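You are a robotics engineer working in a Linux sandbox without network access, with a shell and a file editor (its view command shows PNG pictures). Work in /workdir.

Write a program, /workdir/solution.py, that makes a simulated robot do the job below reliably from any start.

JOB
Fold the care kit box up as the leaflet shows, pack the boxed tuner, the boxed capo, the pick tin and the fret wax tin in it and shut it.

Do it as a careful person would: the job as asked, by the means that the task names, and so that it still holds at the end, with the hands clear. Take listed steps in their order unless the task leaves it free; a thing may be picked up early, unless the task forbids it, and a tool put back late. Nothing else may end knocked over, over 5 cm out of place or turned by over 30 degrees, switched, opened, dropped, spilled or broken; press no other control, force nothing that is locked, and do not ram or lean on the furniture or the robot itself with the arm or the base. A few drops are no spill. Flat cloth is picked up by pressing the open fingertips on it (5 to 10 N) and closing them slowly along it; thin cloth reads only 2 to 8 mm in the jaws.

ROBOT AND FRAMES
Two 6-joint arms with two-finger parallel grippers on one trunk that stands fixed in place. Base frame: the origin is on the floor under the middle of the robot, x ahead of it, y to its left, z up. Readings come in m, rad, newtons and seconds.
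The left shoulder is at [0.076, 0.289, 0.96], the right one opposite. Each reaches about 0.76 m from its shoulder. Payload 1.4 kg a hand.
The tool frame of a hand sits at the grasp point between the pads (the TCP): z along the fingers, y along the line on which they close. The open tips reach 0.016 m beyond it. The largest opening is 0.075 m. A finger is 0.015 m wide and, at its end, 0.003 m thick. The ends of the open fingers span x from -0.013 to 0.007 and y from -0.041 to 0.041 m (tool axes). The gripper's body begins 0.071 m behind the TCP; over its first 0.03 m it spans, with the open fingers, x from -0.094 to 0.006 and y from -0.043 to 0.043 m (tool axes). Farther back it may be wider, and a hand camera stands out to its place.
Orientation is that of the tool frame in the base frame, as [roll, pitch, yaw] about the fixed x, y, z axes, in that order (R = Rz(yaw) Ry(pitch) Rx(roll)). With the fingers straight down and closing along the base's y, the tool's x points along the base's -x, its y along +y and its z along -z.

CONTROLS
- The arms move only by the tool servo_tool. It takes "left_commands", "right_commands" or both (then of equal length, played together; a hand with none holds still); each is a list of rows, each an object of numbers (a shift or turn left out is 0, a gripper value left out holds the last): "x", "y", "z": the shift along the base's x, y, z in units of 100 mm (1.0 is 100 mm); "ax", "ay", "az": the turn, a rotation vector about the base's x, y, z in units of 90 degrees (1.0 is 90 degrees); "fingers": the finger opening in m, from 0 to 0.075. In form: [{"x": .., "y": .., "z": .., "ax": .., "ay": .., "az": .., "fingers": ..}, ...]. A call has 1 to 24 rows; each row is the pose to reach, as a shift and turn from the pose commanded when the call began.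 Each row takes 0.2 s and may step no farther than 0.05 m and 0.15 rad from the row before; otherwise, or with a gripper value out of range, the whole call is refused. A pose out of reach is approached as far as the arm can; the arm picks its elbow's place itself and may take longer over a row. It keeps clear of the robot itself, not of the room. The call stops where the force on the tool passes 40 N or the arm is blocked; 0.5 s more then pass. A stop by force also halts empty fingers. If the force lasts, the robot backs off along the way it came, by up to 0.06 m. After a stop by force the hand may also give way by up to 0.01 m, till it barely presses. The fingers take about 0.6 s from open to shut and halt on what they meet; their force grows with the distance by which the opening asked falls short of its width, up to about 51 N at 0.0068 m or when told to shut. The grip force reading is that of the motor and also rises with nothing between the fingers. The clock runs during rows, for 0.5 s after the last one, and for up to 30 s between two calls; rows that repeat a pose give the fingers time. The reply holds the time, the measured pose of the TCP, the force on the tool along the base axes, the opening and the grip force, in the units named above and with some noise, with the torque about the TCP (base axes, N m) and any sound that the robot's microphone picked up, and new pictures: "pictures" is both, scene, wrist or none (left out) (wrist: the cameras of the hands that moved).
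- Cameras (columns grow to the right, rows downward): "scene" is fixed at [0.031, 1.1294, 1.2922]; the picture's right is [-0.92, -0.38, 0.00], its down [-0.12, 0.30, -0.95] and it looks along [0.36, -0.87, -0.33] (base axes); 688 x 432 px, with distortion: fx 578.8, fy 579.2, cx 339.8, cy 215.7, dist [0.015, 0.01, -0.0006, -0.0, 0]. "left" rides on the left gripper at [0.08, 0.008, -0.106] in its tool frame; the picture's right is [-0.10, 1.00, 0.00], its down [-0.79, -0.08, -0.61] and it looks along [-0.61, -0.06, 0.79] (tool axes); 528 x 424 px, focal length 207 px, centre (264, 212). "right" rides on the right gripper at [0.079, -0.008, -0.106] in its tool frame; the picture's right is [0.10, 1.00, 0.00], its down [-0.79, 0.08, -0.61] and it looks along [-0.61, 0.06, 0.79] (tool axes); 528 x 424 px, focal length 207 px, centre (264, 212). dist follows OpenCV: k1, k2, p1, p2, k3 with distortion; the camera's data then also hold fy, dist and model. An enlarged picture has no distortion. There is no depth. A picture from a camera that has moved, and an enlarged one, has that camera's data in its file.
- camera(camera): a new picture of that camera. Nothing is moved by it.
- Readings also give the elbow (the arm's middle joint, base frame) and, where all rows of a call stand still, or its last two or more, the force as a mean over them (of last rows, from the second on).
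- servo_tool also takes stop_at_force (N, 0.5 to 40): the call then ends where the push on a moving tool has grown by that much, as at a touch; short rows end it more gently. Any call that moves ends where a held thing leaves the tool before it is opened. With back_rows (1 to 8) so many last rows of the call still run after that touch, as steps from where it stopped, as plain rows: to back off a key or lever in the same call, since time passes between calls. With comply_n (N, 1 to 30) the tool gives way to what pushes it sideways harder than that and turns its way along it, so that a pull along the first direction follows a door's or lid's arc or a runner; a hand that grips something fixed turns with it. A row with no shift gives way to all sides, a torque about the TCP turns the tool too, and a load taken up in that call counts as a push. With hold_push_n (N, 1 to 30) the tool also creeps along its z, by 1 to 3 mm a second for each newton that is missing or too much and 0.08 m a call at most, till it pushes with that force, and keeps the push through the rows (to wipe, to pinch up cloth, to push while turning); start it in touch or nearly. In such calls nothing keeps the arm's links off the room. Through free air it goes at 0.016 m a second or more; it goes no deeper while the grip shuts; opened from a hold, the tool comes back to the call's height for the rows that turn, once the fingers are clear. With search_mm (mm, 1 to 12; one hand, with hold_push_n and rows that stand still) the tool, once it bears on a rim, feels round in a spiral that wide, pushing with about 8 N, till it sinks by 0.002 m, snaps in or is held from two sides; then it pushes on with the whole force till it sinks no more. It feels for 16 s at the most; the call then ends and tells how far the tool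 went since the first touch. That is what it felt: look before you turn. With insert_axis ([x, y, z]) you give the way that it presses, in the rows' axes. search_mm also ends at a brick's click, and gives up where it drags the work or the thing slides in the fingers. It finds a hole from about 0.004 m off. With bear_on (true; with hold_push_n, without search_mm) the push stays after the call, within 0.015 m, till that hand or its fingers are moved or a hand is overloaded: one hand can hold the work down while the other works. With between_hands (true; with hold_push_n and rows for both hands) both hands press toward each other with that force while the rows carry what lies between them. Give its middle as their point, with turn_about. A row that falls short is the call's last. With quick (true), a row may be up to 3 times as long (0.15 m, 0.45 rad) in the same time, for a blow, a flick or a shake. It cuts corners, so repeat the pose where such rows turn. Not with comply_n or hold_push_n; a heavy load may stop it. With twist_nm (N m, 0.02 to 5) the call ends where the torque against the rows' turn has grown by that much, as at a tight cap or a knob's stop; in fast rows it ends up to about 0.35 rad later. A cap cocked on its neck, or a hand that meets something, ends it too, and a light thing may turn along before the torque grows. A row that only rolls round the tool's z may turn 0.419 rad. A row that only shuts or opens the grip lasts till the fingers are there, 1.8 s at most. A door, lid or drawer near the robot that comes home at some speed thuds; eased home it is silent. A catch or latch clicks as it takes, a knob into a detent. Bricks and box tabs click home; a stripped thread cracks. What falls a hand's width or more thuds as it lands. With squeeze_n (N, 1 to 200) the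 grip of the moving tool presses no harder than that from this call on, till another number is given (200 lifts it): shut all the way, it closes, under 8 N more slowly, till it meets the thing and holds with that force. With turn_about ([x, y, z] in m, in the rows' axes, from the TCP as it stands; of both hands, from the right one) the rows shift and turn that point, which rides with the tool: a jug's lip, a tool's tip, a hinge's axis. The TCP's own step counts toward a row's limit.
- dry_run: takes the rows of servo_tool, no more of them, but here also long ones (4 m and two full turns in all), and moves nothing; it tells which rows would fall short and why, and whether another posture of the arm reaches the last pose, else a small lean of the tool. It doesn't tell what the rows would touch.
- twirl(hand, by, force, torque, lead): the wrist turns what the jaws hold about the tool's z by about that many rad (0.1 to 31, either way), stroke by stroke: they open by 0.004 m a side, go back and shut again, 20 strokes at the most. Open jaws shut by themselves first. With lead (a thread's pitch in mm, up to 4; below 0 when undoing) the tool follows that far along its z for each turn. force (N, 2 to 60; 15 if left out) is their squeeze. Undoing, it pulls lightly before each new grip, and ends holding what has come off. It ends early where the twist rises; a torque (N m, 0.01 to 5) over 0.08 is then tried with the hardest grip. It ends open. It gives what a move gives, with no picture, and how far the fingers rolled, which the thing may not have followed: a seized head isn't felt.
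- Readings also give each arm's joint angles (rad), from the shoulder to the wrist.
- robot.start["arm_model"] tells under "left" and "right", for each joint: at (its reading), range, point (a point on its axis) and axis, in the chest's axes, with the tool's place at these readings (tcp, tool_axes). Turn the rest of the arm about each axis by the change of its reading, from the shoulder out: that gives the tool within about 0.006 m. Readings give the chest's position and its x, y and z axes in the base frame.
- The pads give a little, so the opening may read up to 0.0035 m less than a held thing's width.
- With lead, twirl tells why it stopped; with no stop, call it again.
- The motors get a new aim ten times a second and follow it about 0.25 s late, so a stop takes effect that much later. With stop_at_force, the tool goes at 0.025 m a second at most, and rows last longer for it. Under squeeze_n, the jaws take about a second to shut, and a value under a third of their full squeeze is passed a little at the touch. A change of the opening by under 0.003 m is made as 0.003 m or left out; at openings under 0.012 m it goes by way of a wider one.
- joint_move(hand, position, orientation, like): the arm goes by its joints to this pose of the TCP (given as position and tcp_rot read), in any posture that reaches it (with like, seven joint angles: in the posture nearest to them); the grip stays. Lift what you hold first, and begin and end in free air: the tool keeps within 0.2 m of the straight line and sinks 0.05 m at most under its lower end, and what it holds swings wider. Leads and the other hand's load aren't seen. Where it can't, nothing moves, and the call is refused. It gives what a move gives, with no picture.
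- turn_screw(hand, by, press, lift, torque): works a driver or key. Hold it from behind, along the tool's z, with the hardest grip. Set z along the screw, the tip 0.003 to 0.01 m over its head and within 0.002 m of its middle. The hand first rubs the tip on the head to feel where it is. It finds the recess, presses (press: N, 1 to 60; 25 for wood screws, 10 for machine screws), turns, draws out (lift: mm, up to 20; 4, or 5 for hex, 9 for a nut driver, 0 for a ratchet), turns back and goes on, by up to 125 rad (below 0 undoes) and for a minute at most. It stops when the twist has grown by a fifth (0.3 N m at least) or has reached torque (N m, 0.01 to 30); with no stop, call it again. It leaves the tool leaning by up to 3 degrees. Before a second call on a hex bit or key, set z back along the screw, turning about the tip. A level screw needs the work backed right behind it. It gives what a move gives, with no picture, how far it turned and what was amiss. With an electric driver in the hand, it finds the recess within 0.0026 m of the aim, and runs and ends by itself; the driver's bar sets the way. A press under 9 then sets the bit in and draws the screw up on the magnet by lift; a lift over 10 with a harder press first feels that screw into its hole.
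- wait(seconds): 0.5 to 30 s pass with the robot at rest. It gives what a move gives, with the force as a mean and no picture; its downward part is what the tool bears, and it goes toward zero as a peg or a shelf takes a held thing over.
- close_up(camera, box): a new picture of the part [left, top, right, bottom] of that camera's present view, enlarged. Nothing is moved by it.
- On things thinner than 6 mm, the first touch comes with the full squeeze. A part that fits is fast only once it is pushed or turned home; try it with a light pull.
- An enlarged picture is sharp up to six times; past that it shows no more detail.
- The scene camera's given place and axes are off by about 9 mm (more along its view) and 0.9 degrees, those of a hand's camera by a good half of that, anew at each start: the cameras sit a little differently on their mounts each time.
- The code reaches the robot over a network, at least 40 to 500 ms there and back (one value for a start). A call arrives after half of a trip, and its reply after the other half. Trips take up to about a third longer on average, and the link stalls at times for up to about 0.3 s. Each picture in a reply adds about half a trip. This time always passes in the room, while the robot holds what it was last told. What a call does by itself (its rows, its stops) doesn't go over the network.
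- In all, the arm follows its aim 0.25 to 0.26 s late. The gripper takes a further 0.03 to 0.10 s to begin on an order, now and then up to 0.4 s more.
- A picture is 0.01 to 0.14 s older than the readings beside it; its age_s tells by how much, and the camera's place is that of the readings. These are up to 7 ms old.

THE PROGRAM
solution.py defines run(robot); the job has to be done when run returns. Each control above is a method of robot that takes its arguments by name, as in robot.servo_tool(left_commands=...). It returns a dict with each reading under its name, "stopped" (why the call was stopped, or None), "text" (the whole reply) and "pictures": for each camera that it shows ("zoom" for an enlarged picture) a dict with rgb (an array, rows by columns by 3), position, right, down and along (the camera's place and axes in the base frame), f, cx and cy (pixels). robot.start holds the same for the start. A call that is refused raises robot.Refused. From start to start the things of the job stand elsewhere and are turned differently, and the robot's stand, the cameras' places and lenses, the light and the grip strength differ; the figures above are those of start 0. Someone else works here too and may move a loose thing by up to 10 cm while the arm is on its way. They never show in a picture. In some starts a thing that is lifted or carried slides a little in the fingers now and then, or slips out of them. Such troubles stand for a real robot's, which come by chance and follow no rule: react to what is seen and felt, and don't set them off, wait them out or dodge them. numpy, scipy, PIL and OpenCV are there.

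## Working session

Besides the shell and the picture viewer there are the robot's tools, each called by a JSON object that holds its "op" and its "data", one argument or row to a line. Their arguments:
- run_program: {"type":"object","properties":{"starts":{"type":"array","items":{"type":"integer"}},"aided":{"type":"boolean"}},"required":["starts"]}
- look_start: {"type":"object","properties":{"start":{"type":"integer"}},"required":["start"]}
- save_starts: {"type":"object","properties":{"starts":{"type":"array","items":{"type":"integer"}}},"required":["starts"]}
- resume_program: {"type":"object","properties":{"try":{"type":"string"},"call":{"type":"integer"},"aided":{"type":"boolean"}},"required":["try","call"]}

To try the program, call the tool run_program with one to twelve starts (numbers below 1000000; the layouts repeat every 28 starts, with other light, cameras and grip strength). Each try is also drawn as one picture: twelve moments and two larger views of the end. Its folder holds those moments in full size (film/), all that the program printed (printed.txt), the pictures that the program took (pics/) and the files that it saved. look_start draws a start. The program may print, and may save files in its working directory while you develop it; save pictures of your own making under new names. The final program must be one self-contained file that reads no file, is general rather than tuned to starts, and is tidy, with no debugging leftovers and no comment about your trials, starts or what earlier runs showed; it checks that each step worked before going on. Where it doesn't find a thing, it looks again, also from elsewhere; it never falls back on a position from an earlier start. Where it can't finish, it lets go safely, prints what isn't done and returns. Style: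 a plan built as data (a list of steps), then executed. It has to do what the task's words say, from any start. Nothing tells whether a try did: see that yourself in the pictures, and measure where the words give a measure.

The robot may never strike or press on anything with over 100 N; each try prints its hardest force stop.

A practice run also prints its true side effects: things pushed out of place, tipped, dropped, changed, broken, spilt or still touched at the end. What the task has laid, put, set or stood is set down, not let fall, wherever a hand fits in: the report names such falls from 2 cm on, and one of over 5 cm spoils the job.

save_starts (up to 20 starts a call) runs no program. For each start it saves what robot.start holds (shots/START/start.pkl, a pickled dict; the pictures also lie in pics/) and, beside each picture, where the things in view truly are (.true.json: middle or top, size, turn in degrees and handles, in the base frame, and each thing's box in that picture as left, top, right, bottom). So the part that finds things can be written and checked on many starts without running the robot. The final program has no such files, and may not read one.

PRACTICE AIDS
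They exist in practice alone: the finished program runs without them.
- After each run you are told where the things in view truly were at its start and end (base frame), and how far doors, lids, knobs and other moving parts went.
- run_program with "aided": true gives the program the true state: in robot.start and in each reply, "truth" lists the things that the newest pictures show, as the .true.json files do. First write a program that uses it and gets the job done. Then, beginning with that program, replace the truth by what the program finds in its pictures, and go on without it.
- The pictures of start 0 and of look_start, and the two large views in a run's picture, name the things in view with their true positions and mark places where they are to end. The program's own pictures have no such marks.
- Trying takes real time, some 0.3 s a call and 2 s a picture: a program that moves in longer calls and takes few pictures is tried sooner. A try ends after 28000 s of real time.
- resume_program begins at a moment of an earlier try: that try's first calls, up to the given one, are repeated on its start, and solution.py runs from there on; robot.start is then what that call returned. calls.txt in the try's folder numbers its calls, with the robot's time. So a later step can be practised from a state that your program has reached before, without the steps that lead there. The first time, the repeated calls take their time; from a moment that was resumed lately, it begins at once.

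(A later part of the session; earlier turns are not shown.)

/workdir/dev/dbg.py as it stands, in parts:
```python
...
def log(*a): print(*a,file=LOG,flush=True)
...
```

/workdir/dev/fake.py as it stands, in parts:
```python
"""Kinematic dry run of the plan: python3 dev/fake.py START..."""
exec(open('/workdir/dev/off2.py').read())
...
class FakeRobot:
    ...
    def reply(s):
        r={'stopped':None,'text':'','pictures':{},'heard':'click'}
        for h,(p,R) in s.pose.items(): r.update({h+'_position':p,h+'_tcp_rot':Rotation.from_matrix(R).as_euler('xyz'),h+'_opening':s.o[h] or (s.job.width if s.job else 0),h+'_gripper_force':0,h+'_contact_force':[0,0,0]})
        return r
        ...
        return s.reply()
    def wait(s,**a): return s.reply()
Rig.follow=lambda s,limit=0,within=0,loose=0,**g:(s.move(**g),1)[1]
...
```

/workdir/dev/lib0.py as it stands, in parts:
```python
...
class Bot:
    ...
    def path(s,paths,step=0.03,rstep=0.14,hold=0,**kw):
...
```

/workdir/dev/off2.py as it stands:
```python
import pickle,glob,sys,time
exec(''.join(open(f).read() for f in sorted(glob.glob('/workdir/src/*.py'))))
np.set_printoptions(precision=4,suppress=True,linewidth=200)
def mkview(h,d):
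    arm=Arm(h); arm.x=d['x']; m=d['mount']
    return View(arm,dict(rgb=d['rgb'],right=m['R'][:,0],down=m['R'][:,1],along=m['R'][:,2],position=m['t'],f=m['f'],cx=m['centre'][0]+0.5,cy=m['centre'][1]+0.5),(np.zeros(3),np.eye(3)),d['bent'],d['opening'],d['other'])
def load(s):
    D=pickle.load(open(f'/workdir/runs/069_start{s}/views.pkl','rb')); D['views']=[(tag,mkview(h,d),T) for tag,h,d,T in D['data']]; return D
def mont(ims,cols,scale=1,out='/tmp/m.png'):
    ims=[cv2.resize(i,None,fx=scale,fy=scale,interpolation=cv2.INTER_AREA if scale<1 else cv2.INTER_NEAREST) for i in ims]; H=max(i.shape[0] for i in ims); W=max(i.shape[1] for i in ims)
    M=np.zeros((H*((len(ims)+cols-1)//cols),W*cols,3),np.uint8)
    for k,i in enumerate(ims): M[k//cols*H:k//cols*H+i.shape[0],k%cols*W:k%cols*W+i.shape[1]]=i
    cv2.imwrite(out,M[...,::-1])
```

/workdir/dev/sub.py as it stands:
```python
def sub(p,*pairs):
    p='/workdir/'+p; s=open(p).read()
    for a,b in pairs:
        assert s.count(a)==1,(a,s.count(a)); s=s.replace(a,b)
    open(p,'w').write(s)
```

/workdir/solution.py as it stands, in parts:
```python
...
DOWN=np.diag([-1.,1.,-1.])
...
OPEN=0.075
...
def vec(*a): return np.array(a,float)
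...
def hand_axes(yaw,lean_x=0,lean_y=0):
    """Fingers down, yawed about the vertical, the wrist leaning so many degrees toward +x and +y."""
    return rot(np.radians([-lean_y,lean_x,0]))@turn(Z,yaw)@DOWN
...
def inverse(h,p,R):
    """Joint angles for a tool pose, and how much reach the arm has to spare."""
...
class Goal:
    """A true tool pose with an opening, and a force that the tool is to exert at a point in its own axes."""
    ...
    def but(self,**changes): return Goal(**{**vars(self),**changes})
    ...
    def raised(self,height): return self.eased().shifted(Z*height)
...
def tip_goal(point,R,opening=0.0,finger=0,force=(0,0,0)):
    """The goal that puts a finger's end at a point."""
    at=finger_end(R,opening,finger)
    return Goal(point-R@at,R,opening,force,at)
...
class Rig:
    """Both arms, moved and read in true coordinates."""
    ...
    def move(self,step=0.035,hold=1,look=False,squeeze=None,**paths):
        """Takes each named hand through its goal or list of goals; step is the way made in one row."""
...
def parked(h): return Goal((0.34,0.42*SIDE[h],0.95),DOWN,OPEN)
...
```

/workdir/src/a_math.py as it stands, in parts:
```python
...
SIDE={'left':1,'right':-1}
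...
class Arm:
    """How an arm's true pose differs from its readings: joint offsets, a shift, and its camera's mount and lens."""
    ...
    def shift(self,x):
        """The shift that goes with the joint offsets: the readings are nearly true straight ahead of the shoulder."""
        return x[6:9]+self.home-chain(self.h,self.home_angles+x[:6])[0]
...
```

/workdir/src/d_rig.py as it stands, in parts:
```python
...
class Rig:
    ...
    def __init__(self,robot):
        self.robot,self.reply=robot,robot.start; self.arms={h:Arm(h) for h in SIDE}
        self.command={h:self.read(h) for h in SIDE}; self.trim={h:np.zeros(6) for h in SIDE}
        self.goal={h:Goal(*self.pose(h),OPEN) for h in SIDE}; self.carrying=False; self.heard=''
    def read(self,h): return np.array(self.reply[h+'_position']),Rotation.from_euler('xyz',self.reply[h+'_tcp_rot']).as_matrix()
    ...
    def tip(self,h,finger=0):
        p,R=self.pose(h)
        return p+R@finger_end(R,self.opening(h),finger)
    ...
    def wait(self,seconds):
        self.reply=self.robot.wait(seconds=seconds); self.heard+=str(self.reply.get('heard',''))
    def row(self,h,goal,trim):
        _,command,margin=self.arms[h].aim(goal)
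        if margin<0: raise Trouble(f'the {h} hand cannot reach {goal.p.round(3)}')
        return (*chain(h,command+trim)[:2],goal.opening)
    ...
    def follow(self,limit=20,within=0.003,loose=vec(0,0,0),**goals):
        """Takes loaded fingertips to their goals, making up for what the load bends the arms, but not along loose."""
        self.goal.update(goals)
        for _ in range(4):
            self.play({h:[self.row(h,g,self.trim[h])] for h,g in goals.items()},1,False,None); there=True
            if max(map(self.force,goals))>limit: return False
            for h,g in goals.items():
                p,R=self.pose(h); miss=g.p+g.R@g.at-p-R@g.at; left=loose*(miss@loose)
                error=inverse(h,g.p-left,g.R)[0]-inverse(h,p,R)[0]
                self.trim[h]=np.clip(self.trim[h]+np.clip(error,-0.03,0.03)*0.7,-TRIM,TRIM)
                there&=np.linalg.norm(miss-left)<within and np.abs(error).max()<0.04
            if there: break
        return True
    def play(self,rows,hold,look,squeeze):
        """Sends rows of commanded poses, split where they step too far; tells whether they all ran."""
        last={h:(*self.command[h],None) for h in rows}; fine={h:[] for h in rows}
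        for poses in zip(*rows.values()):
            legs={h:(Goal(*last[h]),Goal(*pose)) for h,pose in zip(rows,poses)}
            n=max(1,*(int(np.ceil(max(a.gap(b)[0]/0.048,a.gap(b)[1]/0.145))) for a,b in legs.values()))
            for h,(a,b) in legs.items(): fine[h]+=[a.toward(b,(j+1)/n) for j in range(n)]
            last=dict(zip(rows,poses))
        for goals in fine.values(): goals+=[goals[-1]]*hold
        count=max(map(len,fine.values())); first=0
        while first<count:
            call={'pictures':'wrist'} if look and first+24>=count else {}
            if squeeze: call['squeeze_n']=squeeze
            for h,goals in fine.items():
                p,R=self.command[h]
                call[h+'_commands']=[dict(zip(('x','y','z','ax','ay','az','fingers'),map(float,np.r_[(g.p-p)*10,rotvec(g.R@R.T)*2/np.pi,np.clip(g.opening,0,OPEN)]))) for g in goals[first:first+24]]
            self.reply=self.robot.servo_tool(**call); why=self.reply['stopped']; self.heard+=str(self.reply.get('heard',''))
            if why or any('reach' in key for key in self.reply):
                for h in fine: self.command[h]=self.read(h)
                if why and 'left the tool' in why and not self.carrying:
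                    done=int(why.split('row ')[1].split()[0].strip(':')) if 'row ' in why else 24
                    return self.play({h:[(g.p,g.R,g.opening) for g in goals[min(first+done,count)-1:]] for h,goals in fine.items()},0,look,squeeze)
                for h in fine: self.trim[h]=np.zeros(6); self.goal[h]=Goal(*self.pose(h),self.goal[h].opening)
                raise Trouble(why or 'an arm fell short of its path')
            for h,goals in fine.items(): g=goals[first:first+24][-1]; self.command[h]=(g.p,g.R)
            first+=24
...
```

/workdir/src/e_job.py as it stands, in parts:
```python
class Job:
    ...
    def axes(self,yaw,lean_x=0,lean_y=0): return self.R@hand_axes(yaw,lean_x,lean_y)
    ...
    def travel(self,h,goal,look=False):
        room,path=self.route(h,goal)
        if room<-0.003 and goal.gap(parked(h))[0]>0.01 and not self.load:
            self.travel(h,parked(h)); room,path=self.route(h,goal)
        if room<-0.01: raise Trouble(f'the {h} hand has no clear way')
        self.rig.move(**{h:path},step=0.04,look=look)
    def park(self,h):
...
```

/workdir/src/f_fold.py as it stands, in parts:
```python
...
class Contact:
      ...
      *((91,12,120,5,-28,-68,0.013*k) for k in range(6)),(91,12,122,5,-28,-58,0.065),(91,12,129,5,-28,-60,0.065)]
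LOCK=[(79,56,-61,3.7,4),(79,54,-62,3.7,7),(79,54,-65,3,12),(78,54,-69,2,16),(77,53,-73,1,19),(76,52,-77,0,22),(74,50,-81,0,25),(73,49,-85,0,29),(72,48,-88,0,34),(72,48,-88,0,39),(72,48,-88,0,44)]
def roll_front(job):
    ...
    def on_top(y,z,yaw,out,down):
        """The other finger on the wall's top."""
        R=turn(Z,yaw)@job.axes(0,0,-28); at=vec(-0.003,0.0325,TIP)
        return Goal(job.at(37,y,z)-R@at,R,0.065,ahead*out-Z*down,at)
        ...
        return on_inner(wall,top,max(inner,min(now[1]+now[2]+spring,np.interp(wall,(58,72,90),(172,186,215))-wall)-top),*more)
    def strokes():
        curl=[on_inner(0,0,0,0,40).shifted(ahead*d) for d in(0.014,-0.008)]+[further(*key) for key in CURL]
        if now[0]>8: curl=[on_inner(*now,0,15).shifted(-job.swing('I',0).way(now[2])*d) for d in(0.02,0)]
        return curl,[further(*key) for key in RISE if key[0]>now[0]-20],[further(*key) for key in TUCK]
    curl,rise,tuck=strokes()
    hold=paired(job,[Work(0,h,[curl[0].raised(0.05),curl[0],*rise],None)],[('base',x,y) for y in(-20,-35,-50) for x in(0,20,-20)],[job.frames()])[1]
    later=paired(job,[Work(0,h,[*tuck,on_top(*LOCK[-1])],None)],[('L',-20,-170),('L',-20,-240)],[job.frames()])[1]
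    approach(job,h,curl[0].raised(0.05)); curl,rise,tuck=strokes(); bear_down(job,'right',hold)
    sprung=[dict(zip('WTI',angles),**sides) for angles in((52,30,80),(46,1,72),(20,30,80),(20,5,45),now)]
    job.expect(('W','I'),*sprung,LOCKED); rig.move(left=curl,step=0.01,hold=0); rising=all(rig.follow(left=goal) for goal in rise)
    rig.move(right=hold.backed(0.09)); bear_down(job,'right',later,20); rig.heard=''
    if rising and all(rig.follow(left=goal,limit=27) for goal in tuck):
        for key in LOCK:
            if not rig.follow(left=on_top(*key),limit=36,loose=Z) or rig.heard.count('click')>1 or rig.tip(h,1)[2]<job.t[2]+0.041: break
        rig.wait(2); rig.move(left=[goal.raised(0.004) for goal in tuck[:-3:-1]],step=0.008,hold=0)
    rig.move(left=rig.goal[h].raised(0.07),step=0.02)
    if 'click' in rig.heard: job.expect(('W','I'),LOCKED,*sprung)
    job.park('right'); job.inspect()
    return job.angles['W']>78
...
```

```bash
cd /workdir; awk '/^14 roll/{f=1} f' runs/100_start2/log.txt | sed -n 20,62p | cut -c1-110; python3 - <<'E'
exec(open('/workdir/dev/off2.py').read())
import zlib
for s in (2,13,5,0,8,35):
    d=pickle.loads(zlib.decompress(open(f'/workdir/runs/100_start{s}/mark_14.z','rb').read()))
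    for h in ['left']:
        a=Arm(h); a.x=d['arms'][h]['x']; print(s,h,np.degrees(a.x[:6]).round(1),(a.shift(a.x)*1000).round(),d['job']['place'],{k:round(v) for k,v in d['job']['angles'].items() if v>3})
E
```

```text
    # 356 servo l2 [395, 65, 907] F[-6, 1, -1] o75  
  356 measure True [-2, -2, 0] [399.0, 28.0, 2.0] 
  slid [-15, -1, 1] > [-3, -2, 2]
    # 357 servo l11 [369, 230, 813] F[-3, 0, 1] o0  
    # 358 servo l2 [374, 228, 814] F[2, 0, 0] o0  
  358 confirm [-0.9, 3.3, 0.2] [-3, 1, 0]
    # 359 servo r19 [397, 3, 778] F[-1, -1, 2] o0  
    # 360 servo r6 [397, 6, 769] F[-1, -4, 20] o0  
    # 361 servo r2 [395, 5, 766] F[-3, -6, 26] o0  
    # 362 servo l16 [370, 176, 798] F[2, 3, -2] o0  
    # 363 servo l2 [370, 172, 799] F[-1, 5, -2] o0  
    # 364 servo l2 [371, 173, 802] F[-2, 2, -2] o0  
    # 365 servo l2 [372, 172, 805] F[-7, 3, 0] o0  
    # 366 servo l2 [371, 173, 804] F[-5, 3, 1] o0  
    #f 366 l True want [-20. 134.  36.] is [-28. 135.  33.] [-5.  3.  1.]
    # 367 servo l2 [372, 161, 816] F[0, 5, -3] o0  
    # 368 servo l2 [372, 160, 818] F[2, 4, -3] o0  
    # 369 servo l2 [372, 160, 819] F[4, 3, -1] o0  
    # 370 servo l2 [372, 160, 820] F[-1, 4, -1] o0  
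    #f 370 l True want [-20. 122.  51.] is [-27. 123.  48.] [-1.  4. -1.]
    # 371 servo l2 [372, 145, 830] F[1, 4, -2] o0  
    # 372 servo l2 [372, 145, 831] F[-1, 4, 0] o0  
    # 373 servo l2 [372, 145, 831] F[-2, 3, 1] o0  
    # 374 servo l2 [372, 144, 832] F[1, 3, -1] o0  
    #f 374 l True want [-20. 105.  63.] is [-28. 109.  59.] [ 1.  3. -1.]
    # 375 servo l2 [373, 115, 842] F[-1, 3, 1] o0  
    # 376 servo l2 [373, 118, 842] F[-4, 4, 4] o0  
    # 377 servo l2 [373, 119, 840] F[3, 1, 5] o0  
    # 378 servo l2 [373, 120, 840] F[-4, 2, 4] o0  
    #f 378 l True want [-20.  83.  71.] is [-27.  86.  68.] [-4.  2.  4.]
    # 379 servo l2 [374, 100, 839] F[-5, 3, 4] o0  
    # 380 servo l2 [374, 100, 839] F[-5, 4, 5] o0  
    # 381 servo l2 [374, 100, 838] F[3, -1, 5] o0  
    # 382 servo l2 [374, 100, 838] F[-5, 3, 3] o0  
    #f 382 l True want [-20.  63.  70.] is [-26.  67.  65.] [-5.  3.  3.]
    # 383 servo l2 [375, 90, 832] F[-3, 2, 6] o0  
    # 384 servo l2 [375, 91, 830] F[-4, 2, 5] o0  
    # 385 servo l2 [375, 92, 830] F[2, -1, 5] o0  
    # 386 servo l2 [375, 95, 832] F[4, -3, 4] o0  
    #f 386 l True want [-20.  57.  62.] is [-26.  63.  58.] [ 4. -3.  4.]
    # 387 servo l2 [375, 90, 826] F[-4, 3, 8] o0  
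    # 388 servo l2 [375, 91, 824] F[-2, 1, 11] o0  
    # 389 servo l2 [375, 89, 822] F[-2, 2, 12] o0  
2 left [-0.2 -0.3 -0.5  0.8  0.4  0.5] [ 5. -2.  1.] [0.3872 0.0289 0.7209] {'I': 25, 'F': 85, 'FF': 83, 'FB': 70, 'N': 78, 'NF': 86, 'NB': 86}
13 left [-0.3 -1.2  0.8  1.8  0.4  0.5] [15. -3. -1.] [0.3786 0.0394 0.9619] {'I': 33, 'F': 78, 'FF': 85, 'FB': 85, 'N': 82, 'NF': 85, 'NB': 81}
5 left [-0.3 -1.3  0.4  0.5 -0.8 -0.9] [ 8. -1. -2.] [0.3944 0.0343 2.1645] {'I': 32, 'F': 74, 'FF': 84, 'FB': 85, 'N': 79, 'NF': 83, 'NB': 86}
0 left [-0.1 -0.5 -0.5  2.5  1.   1.9] [12. -2.  0.] [0.3993 0.0306 2.775 ] {'I': 30, 'F': 80, 'FF': 85, 'FB': 82, 'N': 83, 'NF': 81, 'NB': 78}
8 left [ 0.5 -1.8  0.2 -5.9  3.5  5.1] [-24.  -2.  -1.] [0.3728 0.0328 1.5547] {'I': 34, 'F': 78, 'FF': 87, 'FB': 86, 'N': 79, 'NF': 86, 'NB': 85}
35 left [-0.6 -0.8 -0.9  2.1  0.9 -2.7] [ 7. -7. -3.] [0.4056 0.033  2.0184] {'I': 43, 'F': 83, 'FF': 87, 'FB': 85, 'N': 85, 'NF': 87, 'NB': 80}
```

{"op": "resume_program", "data": {
  "try": "100_start13",
  "call": 294,
  "aided": true
}}

```text
start 13: the program ran to its end; ended at 948 s after 92 calls; force stops 1, the hardest at 47 N; side effects: none; picture: runs/101_start13/film.png
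truly, at the start (base frame, m): care kit box middle [0.426, 0.132, 0.754], turned 169.0 degrees; boxed tuner middle [0.405, 0.435, 0.764], turned 144.0 degrees; care kit box inside top [0.426, 0.13, 0.756], turned 169.0 degrees; boxed capo middle [0.292, 0.455, 0.762], turned -36.0 degrees; pick tin middle [0.341, -0.362, 0.748], turned -152.0 degrees; fret wax tin middle [0.28, -0.253, 0.762], turned 47.0 degrees; care kit box right lid wing middle [0.29, -0.044, 0.754], turned to 0.0 degrees (shut 90.0, open 0.0); care kit box right back ear middle [0.299, 0.055, 0.754], turned to 0.0 degrees (shut 90.0, open 0.0); care kit box lid middle [0.389, -0.061, 0.754], turned to 0.0 degrees (shut 90.0, open 0.0); care kit box back wall middle [0.407, 0.033, 0.754], turned to -0.0 degrees (shut 90.0, open 0.0); packing board middle [0.375, 0.07, 0.746], turned -90.0 degrees; care kit box lid flap middle [0.371, -0.15, 0.754], turned to 0.0 degrees (shut 90.0, open 0.0); care kit box right front ear middle [0.337, 0.254, 0.754], turned to -0.0 degrees (shut 90.0, open 0.0); care kit box right side middle [0.318, 0.153, 0.754], turned to 0.0 degrees (shut 90.0, open 0.0); care kit box front wall middle [0.446, 0.231, 0.754], turned to -0.0 degrees (shut 90.0, open 0.0); care kit box wall top middle [0.451, 0.258, 0.754], turned to -0.0 degrees (shut 90.0, open 0.0)
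truly, at the end (base frame, m): care kit box middle [0.384, 0.046, 0.755], turned 179.0 degrees; boxed tuner middle [0.405, 0.435, 0.764], turned 144.0 degrees; care kit box inside top [0.384, 0.044, 0.756], turned 179.0 degrees; boxed capo middle [0.292, 0.455, 0.762], turned -36.0 degrees; pick tin middle [0.341, -0.362, 0.748], turned -152.0 degrees; fret wax tin middle [0.416, -0.376, 0.749], turned 2.0 degrees; care kit box lid flap middle [0.378, -0.241, 0.755], turned to 0.3 degrees (shut 90.0, open 0.0); care kit box wall top middle [0.386, 0.152, 0.796], turned to 35.6 degrees (shut 90.0, open 0.0); care kit box lid middle [0.38, -0.151, 0.754], turned to 0.1 degrees (shut 90.0, open 0.0); care kit box right lid wing middle [0.28, -0.152, 0.755], turned to 0.3 degrees (shut 90.0, open 0.0); care kit box inner wall middle [0.386, 0.129, 0.806], turned to 75.4 degrees (shut 90.0, open 0.0); teal t-shirt middle [0.558, -0.58, 0.772], its own corners (two of the hem, then the upper outer ends) [[0.479, -0.585, 0.741], [0.551, -0.576, 0.741], [0.608, -0.679, 0.741], [0.503, -0.504, 0.741]], the middle of its top edge [0.642, -0.603, 0.745], 20% lying open; care kit box front wall middle [0.386, 0.137, 0.774], turned to 52.4 degrees (shut 90.0, open 0.0); care kit box left lid wing middle [0.48, -0.156, 0.755], turned to 0.2 degrees (shut 90.0, open 0.0); care kit box right front ear middle [0.324, 0.123, 0.783], turned to 84.1 degrees (shut 90.0, open 0.0); care kit box left front ear middle [0.447, 0.121, 0.783], turned to 84.2 degrees (shut 90.0, open 0.0)
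truly, parts that move: care kit box right lid wing turns from 90 (shut) to 0 (open) degrees: 0 at the start, 0 to 0.3 on the way, 0.3 at the end; care kit box right back ear turns from 90 (shut) to 0 (open) degrees: 0 at the start, -1.2 to 140.6 on the way, 82.8 at the end; care kit box lid turns from 90 (shut) to 0 (open) degrees: 0 at the start, -0.1 to 1.8 on the way, 0.1 at the end; care kit box back wall turns from 90 (shut) to 0 (open) degrees: -0 at the start, -0.5 to 0.3 on the way, -0.1 at the end; care kit box lid flap turns from 90 (shut) to 0 (open) degrees: 0 at the start, 0 to 0.4 on the way, 0.3 at the end; care kit box right front ear turns from 90 (shut) to 0 (open) degrees: -0 at the start, -1.4 to 142.5 on the way, 84.1 at the end; care kit box right side turns from 90 (shut) to 0 (open) degrees: 0 at the start, 0 to 134.9 on the way, 81.3 at the end; care kit box front wall turns from 90 (shut) to 0 (open) degrees: -0 at the start, -0.3 to 90.7 on the way, 52.4 at the end
roll the front wall over: stopped in row 2 (left hand): the force on the tool passed its limit at 47 N (the readings are from after the stop); the commanded pose is now the measured one
FAILED 14 roll the front wall over
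steps 14 calls 381 72s []
```

```bash
cd /workdir; awk '/^14 roll/{f=1} f' runs/100_start2/log.txt | sed -n 1,20p | cut -c1-210; grep -n "left the tool\|stopped" runs/100_start2/log.txt | cut -c1-250; grep -v "    # " runs/101_start13/log.txt | cut -c1-150
```

```text
14 roll the front wall over call 340 629s
    # 341 servo r19 [338, -421, 949] F[-4, 0, -2] o75  
    # 342 servo l17 [375, 55, 846] F[-4, 3, 0] o0  
    # 343 servo l2 [380, 56, 847] F[-6, 3, 0] o0  
  343 confirm [-1.0, -0.4, 0.1] [-1, -1, 0]
    # 344 servo r14 [384, -170, 781] F[0, 0, 2] o0  
    # 345 servo l7 [375, 55, 776] F[0, 1, 2] o0  
    # 346 servo l8 [382, 58, 771] F[-8, 0, 16] o0 r8 [391, -171, 771] F[-9, -1, 9] o0  
    # 347 servo l2 [382, 58, 770] F[-9, 0, 17] o0 r2 [391, -170, 771] F[-9, 0, 9] o0  
    # 348 servo l2 [384, 59, 770] F[-6, -4, 19] o0 r2 [392, -171, 772] F[-3, 2, 9] o0  
    # 349 servo l2 [393, 60, 771] F[-8, 0, 15] o0 r2 [402, -171, 772] F[-4, 1, 8] o0  
    # 350 servo l2 [396, 60, 771] F[-3, -4, 19] o0 r2 [407, -170, 772] F[-2, 2, 7] o0  
    #f 350 r True want [  19. -199.   -0.] is [  19. -200.    0.] [-2.  2.  7.]
    #f 350 l True want [22. 26. -0.] is [ 6. 36. -1.] [-3. -4. 19.]
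    # 351 servo l6 [383, 65, 822] F[1, 0, -3] o0 r6 [405, -172, 829] F[1, 2, -2] o0  
    # 352 servo r14 [339, -424, 949] F[4, -2, 1] o75  
    # 353 servo l10 [335, 1, 907] F[1, -1, -1] o75  
    # 354 servo l2 [335, 1, 907] F[1, 0, -1] o75  
    # 355 servo l13 [395, 65, 907] F[-5, 2, 0] o75  
    # 356 servo l2 [395, 65, 907] F[-6, 1, -1] o75  
234:    # 186 servo l14 [492, 47, 789] F[2, 0, 2] o45 stopped in row 11 (left hand): the held thing left the tool; the commanded pose is now the measured one 
14 roll the front wall over call 294 0s
  297 confirm [-2.2, -0.4, 0.1] [-1, -2, 0]
   f 303 l True W=9 T=11 I=62 F=79 N=80 FF=84 NF=84 want [-20. 133.  33.] is [-22. 135.  32.] [-0.  6. -0.] [377.  42.] -179.0
   f 305 l True W=23 T=12 I=66 F=79 N=80 FF=84 NF=84 want [-20. 122.  47.] is [-22. 122.  45.] [-1.  5. -3.] [377.  42.] -179.0
   f 307 l True W=44 T=11 I=63 F=79 N=80 FF=84 NF=84 want [-20. 105.  59.] is [-22. 105.  60.] [-1.  4. -0.] [377.  42.] -179.0
   f 309 l True W=70 T=8 I=55 F=79 N=80 FF=84 NF=85 want [-20.  82.  67.] is [-21.  80.  69.] [-6.  4.  3.] [377.  42.] -179.0
   f 311 l True W=86 T=7 I=52 F=79 N=79 FF=84 NF=89 want [-20.  62.  68.] is [-20.  61.  69.] [-6.  4.  2.] [377.  42.] -179.0
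   f 313 l True W=89 T=9 I=61 F=79 N=79 FF=84 NF=90 want [-20.  57.  62.] is [-19.  55.  63.] [-4.  2.  4.] [377.  42.] -179.0
   f 315 l True W=90 T=12 I=82 F=79 N=79 FF=90 NF=90 want [-20.  54.  52.] is [-19.  53.  53.] [-4.  2.  7.] [377.  42.] -179.0
   f 325 l True W=91 T=10 I=98 F=79 N=81 FF=91 NF=91 want [-20.  50.  48.] is [-20.  54.  47.] [ 4. -2. 10.] [377.  41.] -180.0
   f 330 l True W=91 T=9 I=101 F=79 N=81 FF=91 NF=91 want [-20.  46.  45.] is [-20.  40.  42.] [ 0. -0.  3.] [377.  41.] -180.0
   f 334 l True W=90 T=10 I=106 F=79 N=82 FF=90 NF=90 want [-20.  44.  40.] is [-19.  43.  38.] [ 4. -5.  5.] [377.  42.] -180.0
   f 337 l True W=90 T=12 I=110 F=79 N=82 FF=90 NF=90 want [-20.  48.  33.] is [-20.  46.  34.] [-2.  0.  9.] [377.  42.] -180.0
   f 339 l True W=90 T=15 I=114 F=79 N=83 FF=90 NF=90 want [-20.  49.  32.] is [-20.  47.  30.] [ 2. -6.  7.] [377.  42.] -180.0
   f 343 l True W=90 T=13 I=118 F=79 N=84 FF=90 NF=90 want [-20.  49.  32.] is [-21.  48.  30.] [ 3. -5. -0.] [377.  42.] -180.0
   f 345 l True W=90 T=12 I=119 F=79 N=84 FF=90 NF=90 want [-20.  49.  32.] is [-22.  48.  30.] [ 0. -6. -0.] [377.  42.] -180.0
   f 347 l True W=90 T=11 I=120 F=79 N=84 FF=90 NF=90 want [-20.  49.  32.] is [-20.  49.  31.] [-1. -4. -1.] [377.  42.] -180.0
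   f 349 l True W=89 T=10 I=119 F=79 N=84 FF=90 NF=90 want [-20.  49.  32.] is [-19.  49.  33.] [-3. -2. -0.] [377.  42.] -180.0
   f 351 l True W=89 T=10 I=119 F=79 N=85 FF=89 NF=89 want [-20.  49.  32.] is [-21.  49.  33.] [-2. -3. -0.] [377.  42.] -180.0
   f 353 l True W=89 T=10 I=121 F=79 N=85 FF=90 NF=90 want [-20.  49.  32.] is [-22.  50.  31.] [ 0. -6. -1.] [377.  42.] -180.0
   f 355 l True W=88 T=9 I=120 F=79 N=85 FF=89 NF=89 want [-20.  49.  32.] is [-20.  50.  34.] [-0. -3.  1.] [377.  43.] -180.0
   f 360 l True W=89 T=9 I=123 F=79 N=86 FF=89 NF=89 want [-20.  49.  31.] is [-19.  52.  31.] [ 0. -2.  4.] [377.  43.] -180.0
   f 362 l True W=90 T=11 I=129 F=79 N=86 FF=90 NF=90 want [-20.  52.  28.] is [-18.  54.  28.] [ 1. -2.  2.] [377.  43.] -180.0
   f 364 l True W=90 T=15 I=129 F=79 N=86 FF=90 NF=90 want [37. 79. 56.] is [35. 78. 55.] [ 1. -3.  5.] [377.  43.] -180.0
   f 369 l True W=90 T=18 I=129 F=79 N=87 FF=90 NF=90 want [37. 79. 54.] is [35. 77. 51.] [-9. -5. 15.] [378.  43.] -180.0
   f 372 l True W=90 T=23 I=129 F=79 N=87 FF=90 NF=90 want [37. 79. 54.] is [37. 76. 51.] [-11.  -9.  24.] [379.  44.] 180.0
   f 374 l True W=90 T=27 I=129 F=79 N=87 FF=90 NF=90 want [37. 78. 54.] is [36. 77. 49.] [-10.  -9.  25.] [379.  44.] 180.0
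   f 376 l True W=90 T=35 I=127 F=79 N=88 FF=90 NF=90 want [37. 77. 53.] is [36. 77. 47.] [-12.  -9.  28.] [380.  44.] 180.0
   f 378 l True W=90 T=51 I=121 F=79 N=88 FF=90 NF=90 want [37. 76. 52.] is [36. 76. 44.] [-13.  -7.  28.] [380.  44.] 180.0
   f 380 l True W=90 T=70 I=105 F=79 N=88 FF=90 NF=90 want [37. 74. 50.] is [36. 74. 43.] [-12.  -7.  33.] [381.  45.] 180.0
  TROUBLE 381 Trouble('stopped in row 2 (left hand): the force on the tool passed its limit at 47 N (the readings are from after the stop); the comman
```

```bash
cd /workdir; ls runs/101_start13/x_*.jpg | tail -9 | tr '\n' ' '; python3 - <<'E'
import cv2,glob,numpy as np
f=sorted(glob.glob('/workdir/runs/101_start13/x_*.jpg'))[-9:]
ims=[cv2.resize(cv2.imread(x)[90:330,90:450],None,fx=1.25,fy=1.25) for x in f]
cv2.imwrite('/tmp/m.png',np.vstack([np.hstack(ims[i:i+3]) for i in(0,3,6)]))
E
```

```text
runs/101_start13/x_360.jpg runs/101_start13/x_362.jpg runs/101_start13/x_364.jpg runs/101_start13/x_369.jpg runs/101_start13/x_372.jpg runs/101_start13/x_374.jpg runs/101_start13/x_376.jpg runs/101_start13/x_378.jpg runs/101_start13/x_380.jpg 
```

View /tmp/m.png

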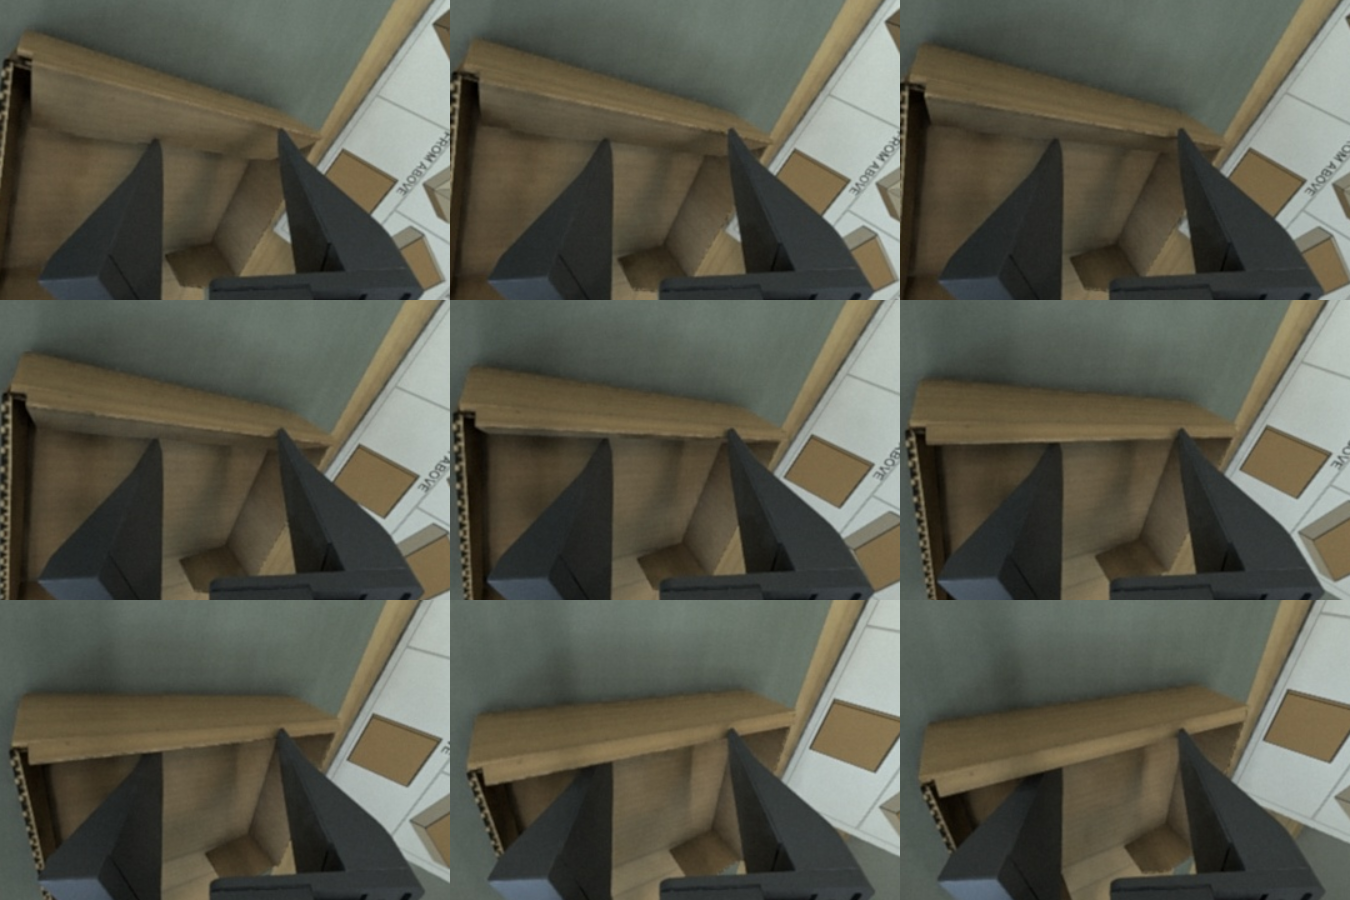

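```bash
cd /workdir; cat src/*.py > solution.py; cat >> solution.py <<'E'
def run(robot):
    np.set_printoptions(precision=1,suppress=True)
    rig=Rig(robot); h='left'
    def show(tag,h='left'):
        q,c=inverse(h,*rig.read(h))[0],inverse(h,*rig.command[h])[0]
        print(tag,f"t={rig.reply['clock']:.1f}",'read-cmd mm',(rig.read(h)[0]-rig.command[h][0])*1000,'deg',np.degrees(q-c).round(2).tolist(),np.round(rig.reply[h+'_contact_force']),rig.reply.get('stopped'))
    def sync(h='left'):
        p,R=rig.command[h]
        rig.reply=robot.joint_move(hand=h,position=p.tolist(),orientation=Rotation.from_matrix(R).as_euler('xyz').tolist(),like=list(rig.reply[h+'_joint angles']))
    def tour(tag):
        for g in(Goal((0.36,0.33,0.9),hand_axes(20,-10,10),OPEN),Goal((0.42,0.3,0.85),DOWN,OPEN),parked(h)): rig.move(left=g); show(tag)
    show('start'); tour('fresh'); sync(); show('synced'); print(rig.reply['text'][:400]); tour('after sync')
    g=tip_goal(vec(0.4,0.36,0.753),DOWN); rig.move(left=g.raised(0.03))
    try: rig.move(left=g.but(force=-Z*60),step=0.01)
    except Trouble as e: print(e)
    show('stopped'); rig.move(left=g.raised(0.06)); tour('after stop'); sync(); show('synced'); tour('after sync')
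    rig.move(right=parked('right')); show('right','right'); sync('right'); show('right synced','right')
E
```

```text
(no output)
```

{"op": "run_program", "data": {
  "starts": [8],
  "aided": true
}}

```text
start 8: the program ran to its end; ended at 32 s after 19 calls; force stops 1, the hardest at 52 N; side effects: none; picture: runs/102_start8/film.png
truly, at the start (base frame, m): care kit box middle [0.363, 0.07, 0.754], turned -180.0 degrees; boxed tuner middle [0.394, 0.38, 0.764], turned 10.0 degrees; care kit box inside top [0.363, 0.069, 0.756], turned -180.0 degrees; boxed capo middle [0.293, 0.299, 0.762], turned 104.0 degrees; pick tin middle [0.47, -0.313, 0.761], turned -131.0 degrees; fret wax tin middle [0.283, -0.338, 0.762], turned -48.0 degrees; care kit box right front ear middle [0.252, 0.172, 0.754], turned to -0.0 degrees (shut 90.0, open 0.0); care kit box front wall middle [0.362, 0.171, 0.754], turned to -0.0 degrees (shut 90.0, open 0.0); care kit box right side middle [0.252, 0.07, 0.754], turned to 0.0 degrees (shut 90.0, open 0.0); care kit box wall top middle [0.362, 0.199, 0.754], turned to -0.0 degrees (shut 90.0, open 0.0); care kit box right lid wing middle [0.264, -0.13, 0.754], turned to 0.0 degrees (shut 90.0, open 0.0); care kit box right back ear middle [0.253, -0.031, 0.754], turned to 0.0 degrees (shut 90.0, open 0.0); care kit box inner wall middle [0.362, 0.225, 0.754], turned to 0.0 degrees (shut 90.0, open 0.0); packing board middle [0.363, 0.024, 0.746], turned -90.0 degrees; care kit box lid middle [0.364, -0.126, 0.754], turned to 0.0 degrees (shut 90.0, open 0.0); care kit box back wall middle [0.364, -0.03, 0.754], turned to -0.0 degrees (shut 90.0, open 0.0)
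truly, at the end (base frame, m): care kit box middle [0.363, 0.07, 0.754], turned -180.0 degrees; boxed tuner middle [0.394, 0.382, 0.764], turned 10.0 degrees; care kit box inside top [0.363, 0.069, 0.756], turned -180.0 degrees; boxed capo middle [0.293, 0.299, 0.762], turned 104.0 degrees; pick tin middle [0.47, -0.313, 0.761], turned -131.0 degrees; fret wax tin middle [0.283, -0.338, 0.762], turned -48.0 degrees; care kit box lid flap middle [0.365, -0.217, 0.754], turned to 0.0 degrees (shut 90.0, open 0.0); care kit box inner wall middle [0.362, 0.225, 0.754], turned to 0.0 degrees (shut 90.0, open 0.0); care kit box wall top middle [0.362, 0.199, 0.754], turned to 0.0 degrees (shut 90.0, open 0.0); care kit box front wall middle [0.362, 0.171, 0.754], turned to -0.0 degrees (shut 90.0, open 0.0); care kit box right front ear middle [0.252, 0.172, 0.754], turned to -0.0 degrees (shut 90.0, open 0.0); green plug middle [0.475, 0.663, 0.747], turned 166.0 degrees; care kit box left front ear middle [0.473, 0.174, 0.754], turned to -0.0 degrees (shut 90.0, open 0.0); teal t-shirt middle [0.558, -0.631, 0.772], its own corners (two of the hem, then the upper outer ends) [[0.479, -0.635, 0.741], [0.551, -0.627, 0.741], [0.607, -0.729, 0.741], [0.503, -0.554, 0.741]], the middle of its top edge [0.642, -0.653, 0.745], 20% lying open; care kit box lid middle [0.364, -0.126, 0.754], turned to 0.0 degrees (shut 90.0, open 0.0); white plug middle [0.505, 0.671, 0.745], turned 121.0 degrees
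truly, parts that move: care kit box right front ear turns from 90 (shut) to 0 (open) degrees: -0 at the start, -0 to -0 on the way, -0 at the end; care kit box front wall turns from 90 (shut) to 0 (open) degrees: -0 at the start, -0 to -0 on the way, -0 at the end; care kit box right side turns from 90 (shut) to 0 (open) degrees: 0 at the start, 0 to 0 on the way, -0 at the end; care kit box wall top turns from 90 (shut) to 0 (open) degrees: -0 at the start, -0 to -0 on the way, 0 at the end; care kit box right lid wing turns from 90 (shut) to 0 (open) degrees: 0 at the start, 0 to 0 on the way, 0 at the end; care kit box right back ear turns from 90 (shut) to 0 (open) degrees: 0 at the start, 0 to 0 on the way, 0 at the end; care kit box inner wall turns from 90 (shut) to 0 (open) degrees: 0 at the start, 0 to 0 on the way, 0 at the end; care kit box lid turns from 90 (shut) to 0 (open) degrees: 0 at the start, 0 to 0 on the way, 0 at the end
mm [-2.8  1.8  2.6] deg [-0.13, -0.42, -0.21, 0.97, 0.72, 0.39] [1. 1. 2.] None
fresh t=3.8 read-cmd mm [ 2.6 -2.9 -0.6] deg [0.04, -0.07, 0.15, -0.79, -0.69, 0.82] [-5. -0.  1.] None
fresh t=5.7 read-cmd mm [ 0.6 -0.2 -4.2] deg [-0.15, 0.17, 0.7, -0.95, -0.26, 0.58] [ 1. -0. -2.] None
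synced t=6.5 read-cmd mm [ 1.  -0.3 -1.7] deg [-0.06, 0.16, 0.15, -0.4, -0.21, 0.44] [-2.  0. -2.] None
clock: 6.5
left_position: [0.3384, 0.4224, 0.9483]
left_tcp_rot: [3.136, 0.023, -3.133]
left_contact_force: [-2.0, 0.0, -2.3]
left_torque: [-0.03, -0.05, 0.03]
left_opening: 0.075
left_gripper_force: 0.1
left_joint angles: [-0.365, 0.262, 0.0, 1.649, 1.208, 1.567, -0.356]
left_elbow: [0.143, 0.3321, 1.2151]
right_position: [0.2554, -0.0961, 1.0233]
right_tcp_rot: [3.131, 0.0, -3.131]
right_contact
after sync t=8.0 read-cmd mm [-3.1  0.8 -0.6] deg [0.1, 0.19, -0.16, 0.81, 0.53, -0.7] [5. 1. 0.] None
after sync t=9.6 read-cmd mm [ 1.7 -3.5  0. ] deg [0.29, -0.04, -0.01, -0.37, -0.35, 0.79] [-5.  0.  1.] None
after sync t=11.6 read-cmd mm [ 1.7  0.4 -3.2] deg [-0.07, 0.47, 0.11, -0.59, -0.12, 0.37] [ 1.  0. -2.] None
stopped in row 7 (left hand): the force on the tool passed its limit at 52 N (the readings are from after the stop); the commanded pose is now the measured one
stopped t=16.1 read-cmd mm [0. 0. 0.] deg [0.0, 0.0, 0.0, 0.0, 0.0, 0.0] [-1.  0.  6.] stopped in row 7 (left hand): the force on the tool passed its limit at 52 N (the readings are from after the stop); the commanded pose is now the measured one
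after stop t=18.8 read-cmd mm [-3.9 -1.9 -1.3] deg [0.06, -0.35, 0.78, 0.02, -0.32, -0.42] [ 4. -0. -0.] None
after stop t=20.4 read-cmd mm [-4.2 -2.1  2.1] deg [-0.32, -0.8, 0.81, 0.24, -1.22, 0.68] [-4. -1. -1.] None
after stop t=22.3 read-cmd mm [-5.5 -3.3  0.6] deg [-0.28, -0.51, 0.6, 0.8, -0.71, 0.72] [ 0.  0. -2.] None
synced t=23.1 read-cmd mm [-2.7 -2.5  0.4] deg [-0.11, -0.29, 0.31, 0.45, -0.56, 0.39] [-4. -1. -1.] None
after sync t=24.6 read-cmd mm [-2.6  1.8 -2.9] deg [-0.11, 0.58, -0.06, 0.43, 0.37, -1.02] [ 4.  1. -0.] None
after sync t=26.2 read-cmd mm [ 1.6 -1.3  0.6] deg [-0.12, -0.11, -0.04, -0.27, -0.53, 0.66] [-5. -1. -1.] None
after sync t=28.2 read-cmd mm [ 1.5  0.1 -1.2] deg [-0.11, 0.34, -0.19, -0.19, -0.19, 0.62] [-1. -1. -3.] None
right t=30.9 read-cmd mm [-2.7  0.4  1.1] deg [0.02, -0.24, 0.12, 0.46, 0.45, 0.8] [-4.  1. -1.] None
right synced t=31.7 read-cmd mm [-2.2  0.1  0.4] deg [0.03, -0.06, 0.06, 0.39, 0.46, 0.64] [-4.  2. -1.] None
```

```bash
cd /workdir; cat > /tmp/e.py <<'E'
exec(open('/workdir/dev/sub.py').read())
sub('src/d_rig.py',
("self.carrying=False; self.heard=''","self.carrying=False; self.heard=''; self.adrift=set(SIDE)"),
('''    def row(self,h,goal,trim):''','''    def realign(self,h):
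        """A stop leaves the commanded pose known only roughly; a move by the joints, made in free air, fixes it again."""
        p,R=self.command[h]; self.adrift.discard(h); angles=Rotation.from_matrix(R).as_euler('xyz')
        self.reply=self.robot.joint_move(hand=h,position=p.tolist(),orientation=angles.tolist(),like=list(self.reply[h+'_joint angles']))
    def row(self,h,goal,trim):'''),
("                for h in fine: self.command[h]=self.read(h)\n","                self.command.update({h:self.read(h) for h in fine}); self.adrift=set(SIDE)\n"),
("left=loose*(miss@loose)","left=miss*loose"),("but not along loose.","but not along the loose axes."))
sub('src/e_job.py',
('''        self.rig.move(**{h:path},step=0.04,look=look)''','''        if h in self.rig.adrift: self.rig.move(**{h:path[0]}); self.rig.realign(h)
        self.rig.move(**{h:path},step=0.04,look=look)'''))
sub('src/f_fold.py',
('''LOCK=[(79,56,-61,3.7,4),(79,54,-62,3.7,7),(79,54,-65,3,12),(78,54,-69,2,16),(77,53,-73,1,19),(76,52,-77,0,22),(74,50,-81,0,25),(73,49,-85,0,29),(72,48,-88,0,34),(72,48,-88,0,39),(72,48,-88,0,44)]''',
'''LAND=[(79,56,-61,3.7,4),(79,54,-62,3.7,7),(79,54,-66,3,12)]
LOCK=[(78,54,-71,2,16),(77,53,-76,1,19),(76,52,-80,0,22),(75,50,-83,0,25),(74,49,-85,0,28),(73,48,-86,0,31),(73,48,-86,0,34)]'''),
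('''        for key in LOCK:
            if not rig.follow(left=on_top(*key),limit=36,loose=Z) or rig.heard.count('click')>1 or rig.tip(h,1)[2]<job.t[2]+0.041: break
''','''        for key in LAND: rig.follow(left=on_top(*key),limit=33,loose=X+Z)
        for extra in(0,4,8):
            for y,z,yaw,out,down in LOCK:
                if is_over() or not rig.follow(left=on_top(y,z,yaw-extra,out,down),limit=33,loose=X+Z): break
'''),
('''    def strokes():''','''    def is_over(): return rig.heard.count('click')>1 or rig.tip(h,1)[2]<job.t[2]+0.038
    def strokes():'''))
sub('dev/fake.py',("    def wait(s,**a)","    def joint_move(s,**a): return s.reply()\n    def wait(s,**a)"),("h+'_gripper_force':0,","h+'_gripper_force':0,h+'_joint angles':[0]*7,"))
E
python3 /tmp/e.py; X="14:STOP=15;FWATCH='W T I N';PLAN[14]=PLAN[14]._replace(tries=2)"; ./mk "CHEAT=False" 100_start13 "$X" 100_start2 "$X" 100_start5 "$X" 100_start0 "$X" 100_start35 "$X" 100_start8 "$X"
cat > lk <<'E'
#!/bin/bash
# lk RUN : the lock strokes, compactly
for d in /workdir/runs/$1*; do echo "== ${d##*/}"; python3 - $d/log.txt $2 <<'P'
import sys,re
out=[]
for l in open(sys.argv[1]):
    m=re.match(r'   f (\d+) l (\w+) W=(\S+) T=(\S+) I=(\S+).*want \[(.*?)\] is \[(.*?)\] \[(.*?)\] \[(.*?)\]',l)
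    if m:
        n=lambda s:','.join(str(int(float(x))) for x in s.split())
        if float(m[6].split()[0])>0 or len(sys.argv)>2: out.append(f"{m[1]}{'' if m[2]=='True' else '!'} {m[3]}/{m[4]}/{m[5]} @{n(m[7])} F{n(m[8])} b{n(m[9])}")
    elif 'heard' in l and '>>' in l or 'measure' in l or 'TROUBLE' in l: out.append('<'+l.strip()[:70]+'>')
print(' | '.join(out))
P
done
E
chmod +x lk
```

```text
resume 100_start13 call 294
resume 100_start2 call 340
resume 100_start5 call 328
resume 100_start0 call 317
resume 100_start35 call 360
resume 100_start8 call 336
```

{"op": "resume_program", "data": {
  "try": "100_start13",
  "call": 294,
  "aided": true
}}

```text
start 13: the program ran to its end; ended at 975 s after 113 calls; force stops 0; side effects: none; picture: runs/103_start13/film.png
truly, at the start (base frame, m): care kit box middle [0.426, 0.132, 0.754], turned 169.0 degrees; boxed tuner middle [0.405, 0.435, 0.764], turned 144.0 degrees; care kit box inside top [0.426, 0.13, 0.756], turned 169.0 degrees; boxed capo middle [0.292, 0.455, 0.762], turned -36.0 degrees; pick tin middle [0.341, -0.362, 0.748], turned -152.0 degrees; fret wax tin middle [0.28, -0.253, 0.762], turned 47.0 degrees; care kit box right lid wing middle [0.29, -0.044, 0.754], turned to 0.0 degrees (shut 90.0, open 0.0); care kit box right back ear middle [0.299, 0.055, 0.754], turned to 0.0 degrees (shut 90.0, open 0.0); care kit box lid middle [0.389, -0.061, 0.754], turned to 0.0 degrees (shut 90.0, open 0.0); care kit box back wall middle [0.407, 0.033, 0.754], turned to -0.0 degrees (shut 90.0, open 0.0); packing board middle [0.375, 0.07, 0.746], turned -90.0 degrees; care kit box lid flap middle [0.371, -0.15, 0.754], turned to 0.0 degrees (shut 90.0, open 0.0); care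 kit box right front ear middle [0.337, 0.254, 0.754], turned to -0.0 degrees (shut 90.0, open 0.0); care kit box right side middle [0.318, 0.153, 0.754], turned to 0.0 degrees (shut 90.0, open 0.0); care kit box front wall middle [0.446, 0.231, 0.754], turned to -0.0 degrees (shut 90.0, open 0.0); care kit box wall top middle [0.451, 0.258, 0.754], turned to -0.0 degrees (shut 90.0, open 0.0)
truly, at the end (base frame, m): care kit box middle [0.379, 0.045, 0.755], turned -180.0 degrees; boxed tuner middle [0.405, 0.436, 0.764], turned 144.0 degrees; care kit box inside top [0.379, 0.043, 0.756], turned -180.0 degrees; boxed capo middle [0.292, 0.455, 0.762], turned -36.0 degrees; pick tin middle [0.341, -0.362, 0.748], turned -152.0 degrees; fret wax tin middle [0.416, -0.376, 0.749], turned 2.0 degrees; care kit box lid flap middle [0.38, -0.242, 0.755], turned to 0.3 degrees (shut 90.0, open 0.0); teal t-shirt middle [0.558, -0.58, 0.772], its own corners (two of the hem, then the upper outer ends) [[0.479, -0.585, 0.741], [0.551, -0.576, 0.741], [0.608, -0.679, 0.741], [0.503, -0.504, 0.741]], the middle of its top edge [0.642, -0.603, 0.745], 20% lying open; care kit box right lid wing middle [0.28, -0.155, 0.755], turned to 0.3 degrees (shut 90.0, open 0.0); care kit box lid middle [0.38, -0.151, 0.754], turned to 0.8 degrees (shut 90.0, open 0.0); care kit box wall top middle [0.379, 0.119, 0.803], turned to 81.7 degrees (shut 90.0, open 0.0); care kit box front wall middle [0.379, 0.122, 0.779], turned to 89.5 degrees (shut 90.0, open 0.0); care kit box right front ear middle [0.321, 0.118, 0.779], turned to 89.6 degrees (shut 90.0, open 0.0); care kit box inner wall middle [0.379, 0.115, 0.78], turned to 97.3 degrees (shut 90.0, open 0.0); care kit box left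 lid wing middle [0.48, -0.154, 0.755], turned to 0.2 degrees (shut 90.0, open 0.0); packing board middle [0.375, 0.071, 0.746], turned -90.0 degrees
truly, parts that move: care kit box right lid wing turns from 90 (shut) to 0 (open) degrees: 0 at the start, 0 to 0.3 on the way, 0.3 at the end; care kit box right back ear turns from 90 (shut) to 0 (open) degrees: 0 at the start, 0 to 82.9 on the way, 82.8 at the end; care kit box lid turns from 90 (shut) to 0 (open) degrees: 0 at the start, 0 to 1.8 on the way, 0.8 at the end; care kit box back wall turns from 90 (shut) to 0 (open) degrees: -0 at the start, -1.4 to 0.1 on the way, -1.4 at the end; care kit box lid flap turns from 90 (shut) to 0 (open) degrees: 0 at the start, 0 to 0.3 on the way, 0.3 at the end; care kit box right front ear turns from 90 (shut) to 0 (open) degrees: -0 at the start, -0 to 93.8 on the way, 89.6 at the end; care kit box right side turns from 90 (shut) to 0 (open) degrees: 0 at the start, 0 to 88.8 on the way, 88.8 at the end; care kit box front wall turns from 90 (shut) to 0 (open) degrees: -0 at the start, -0 to 90.7 on the way, 89.5 at the end
steps 15 calls 405 111s []
```

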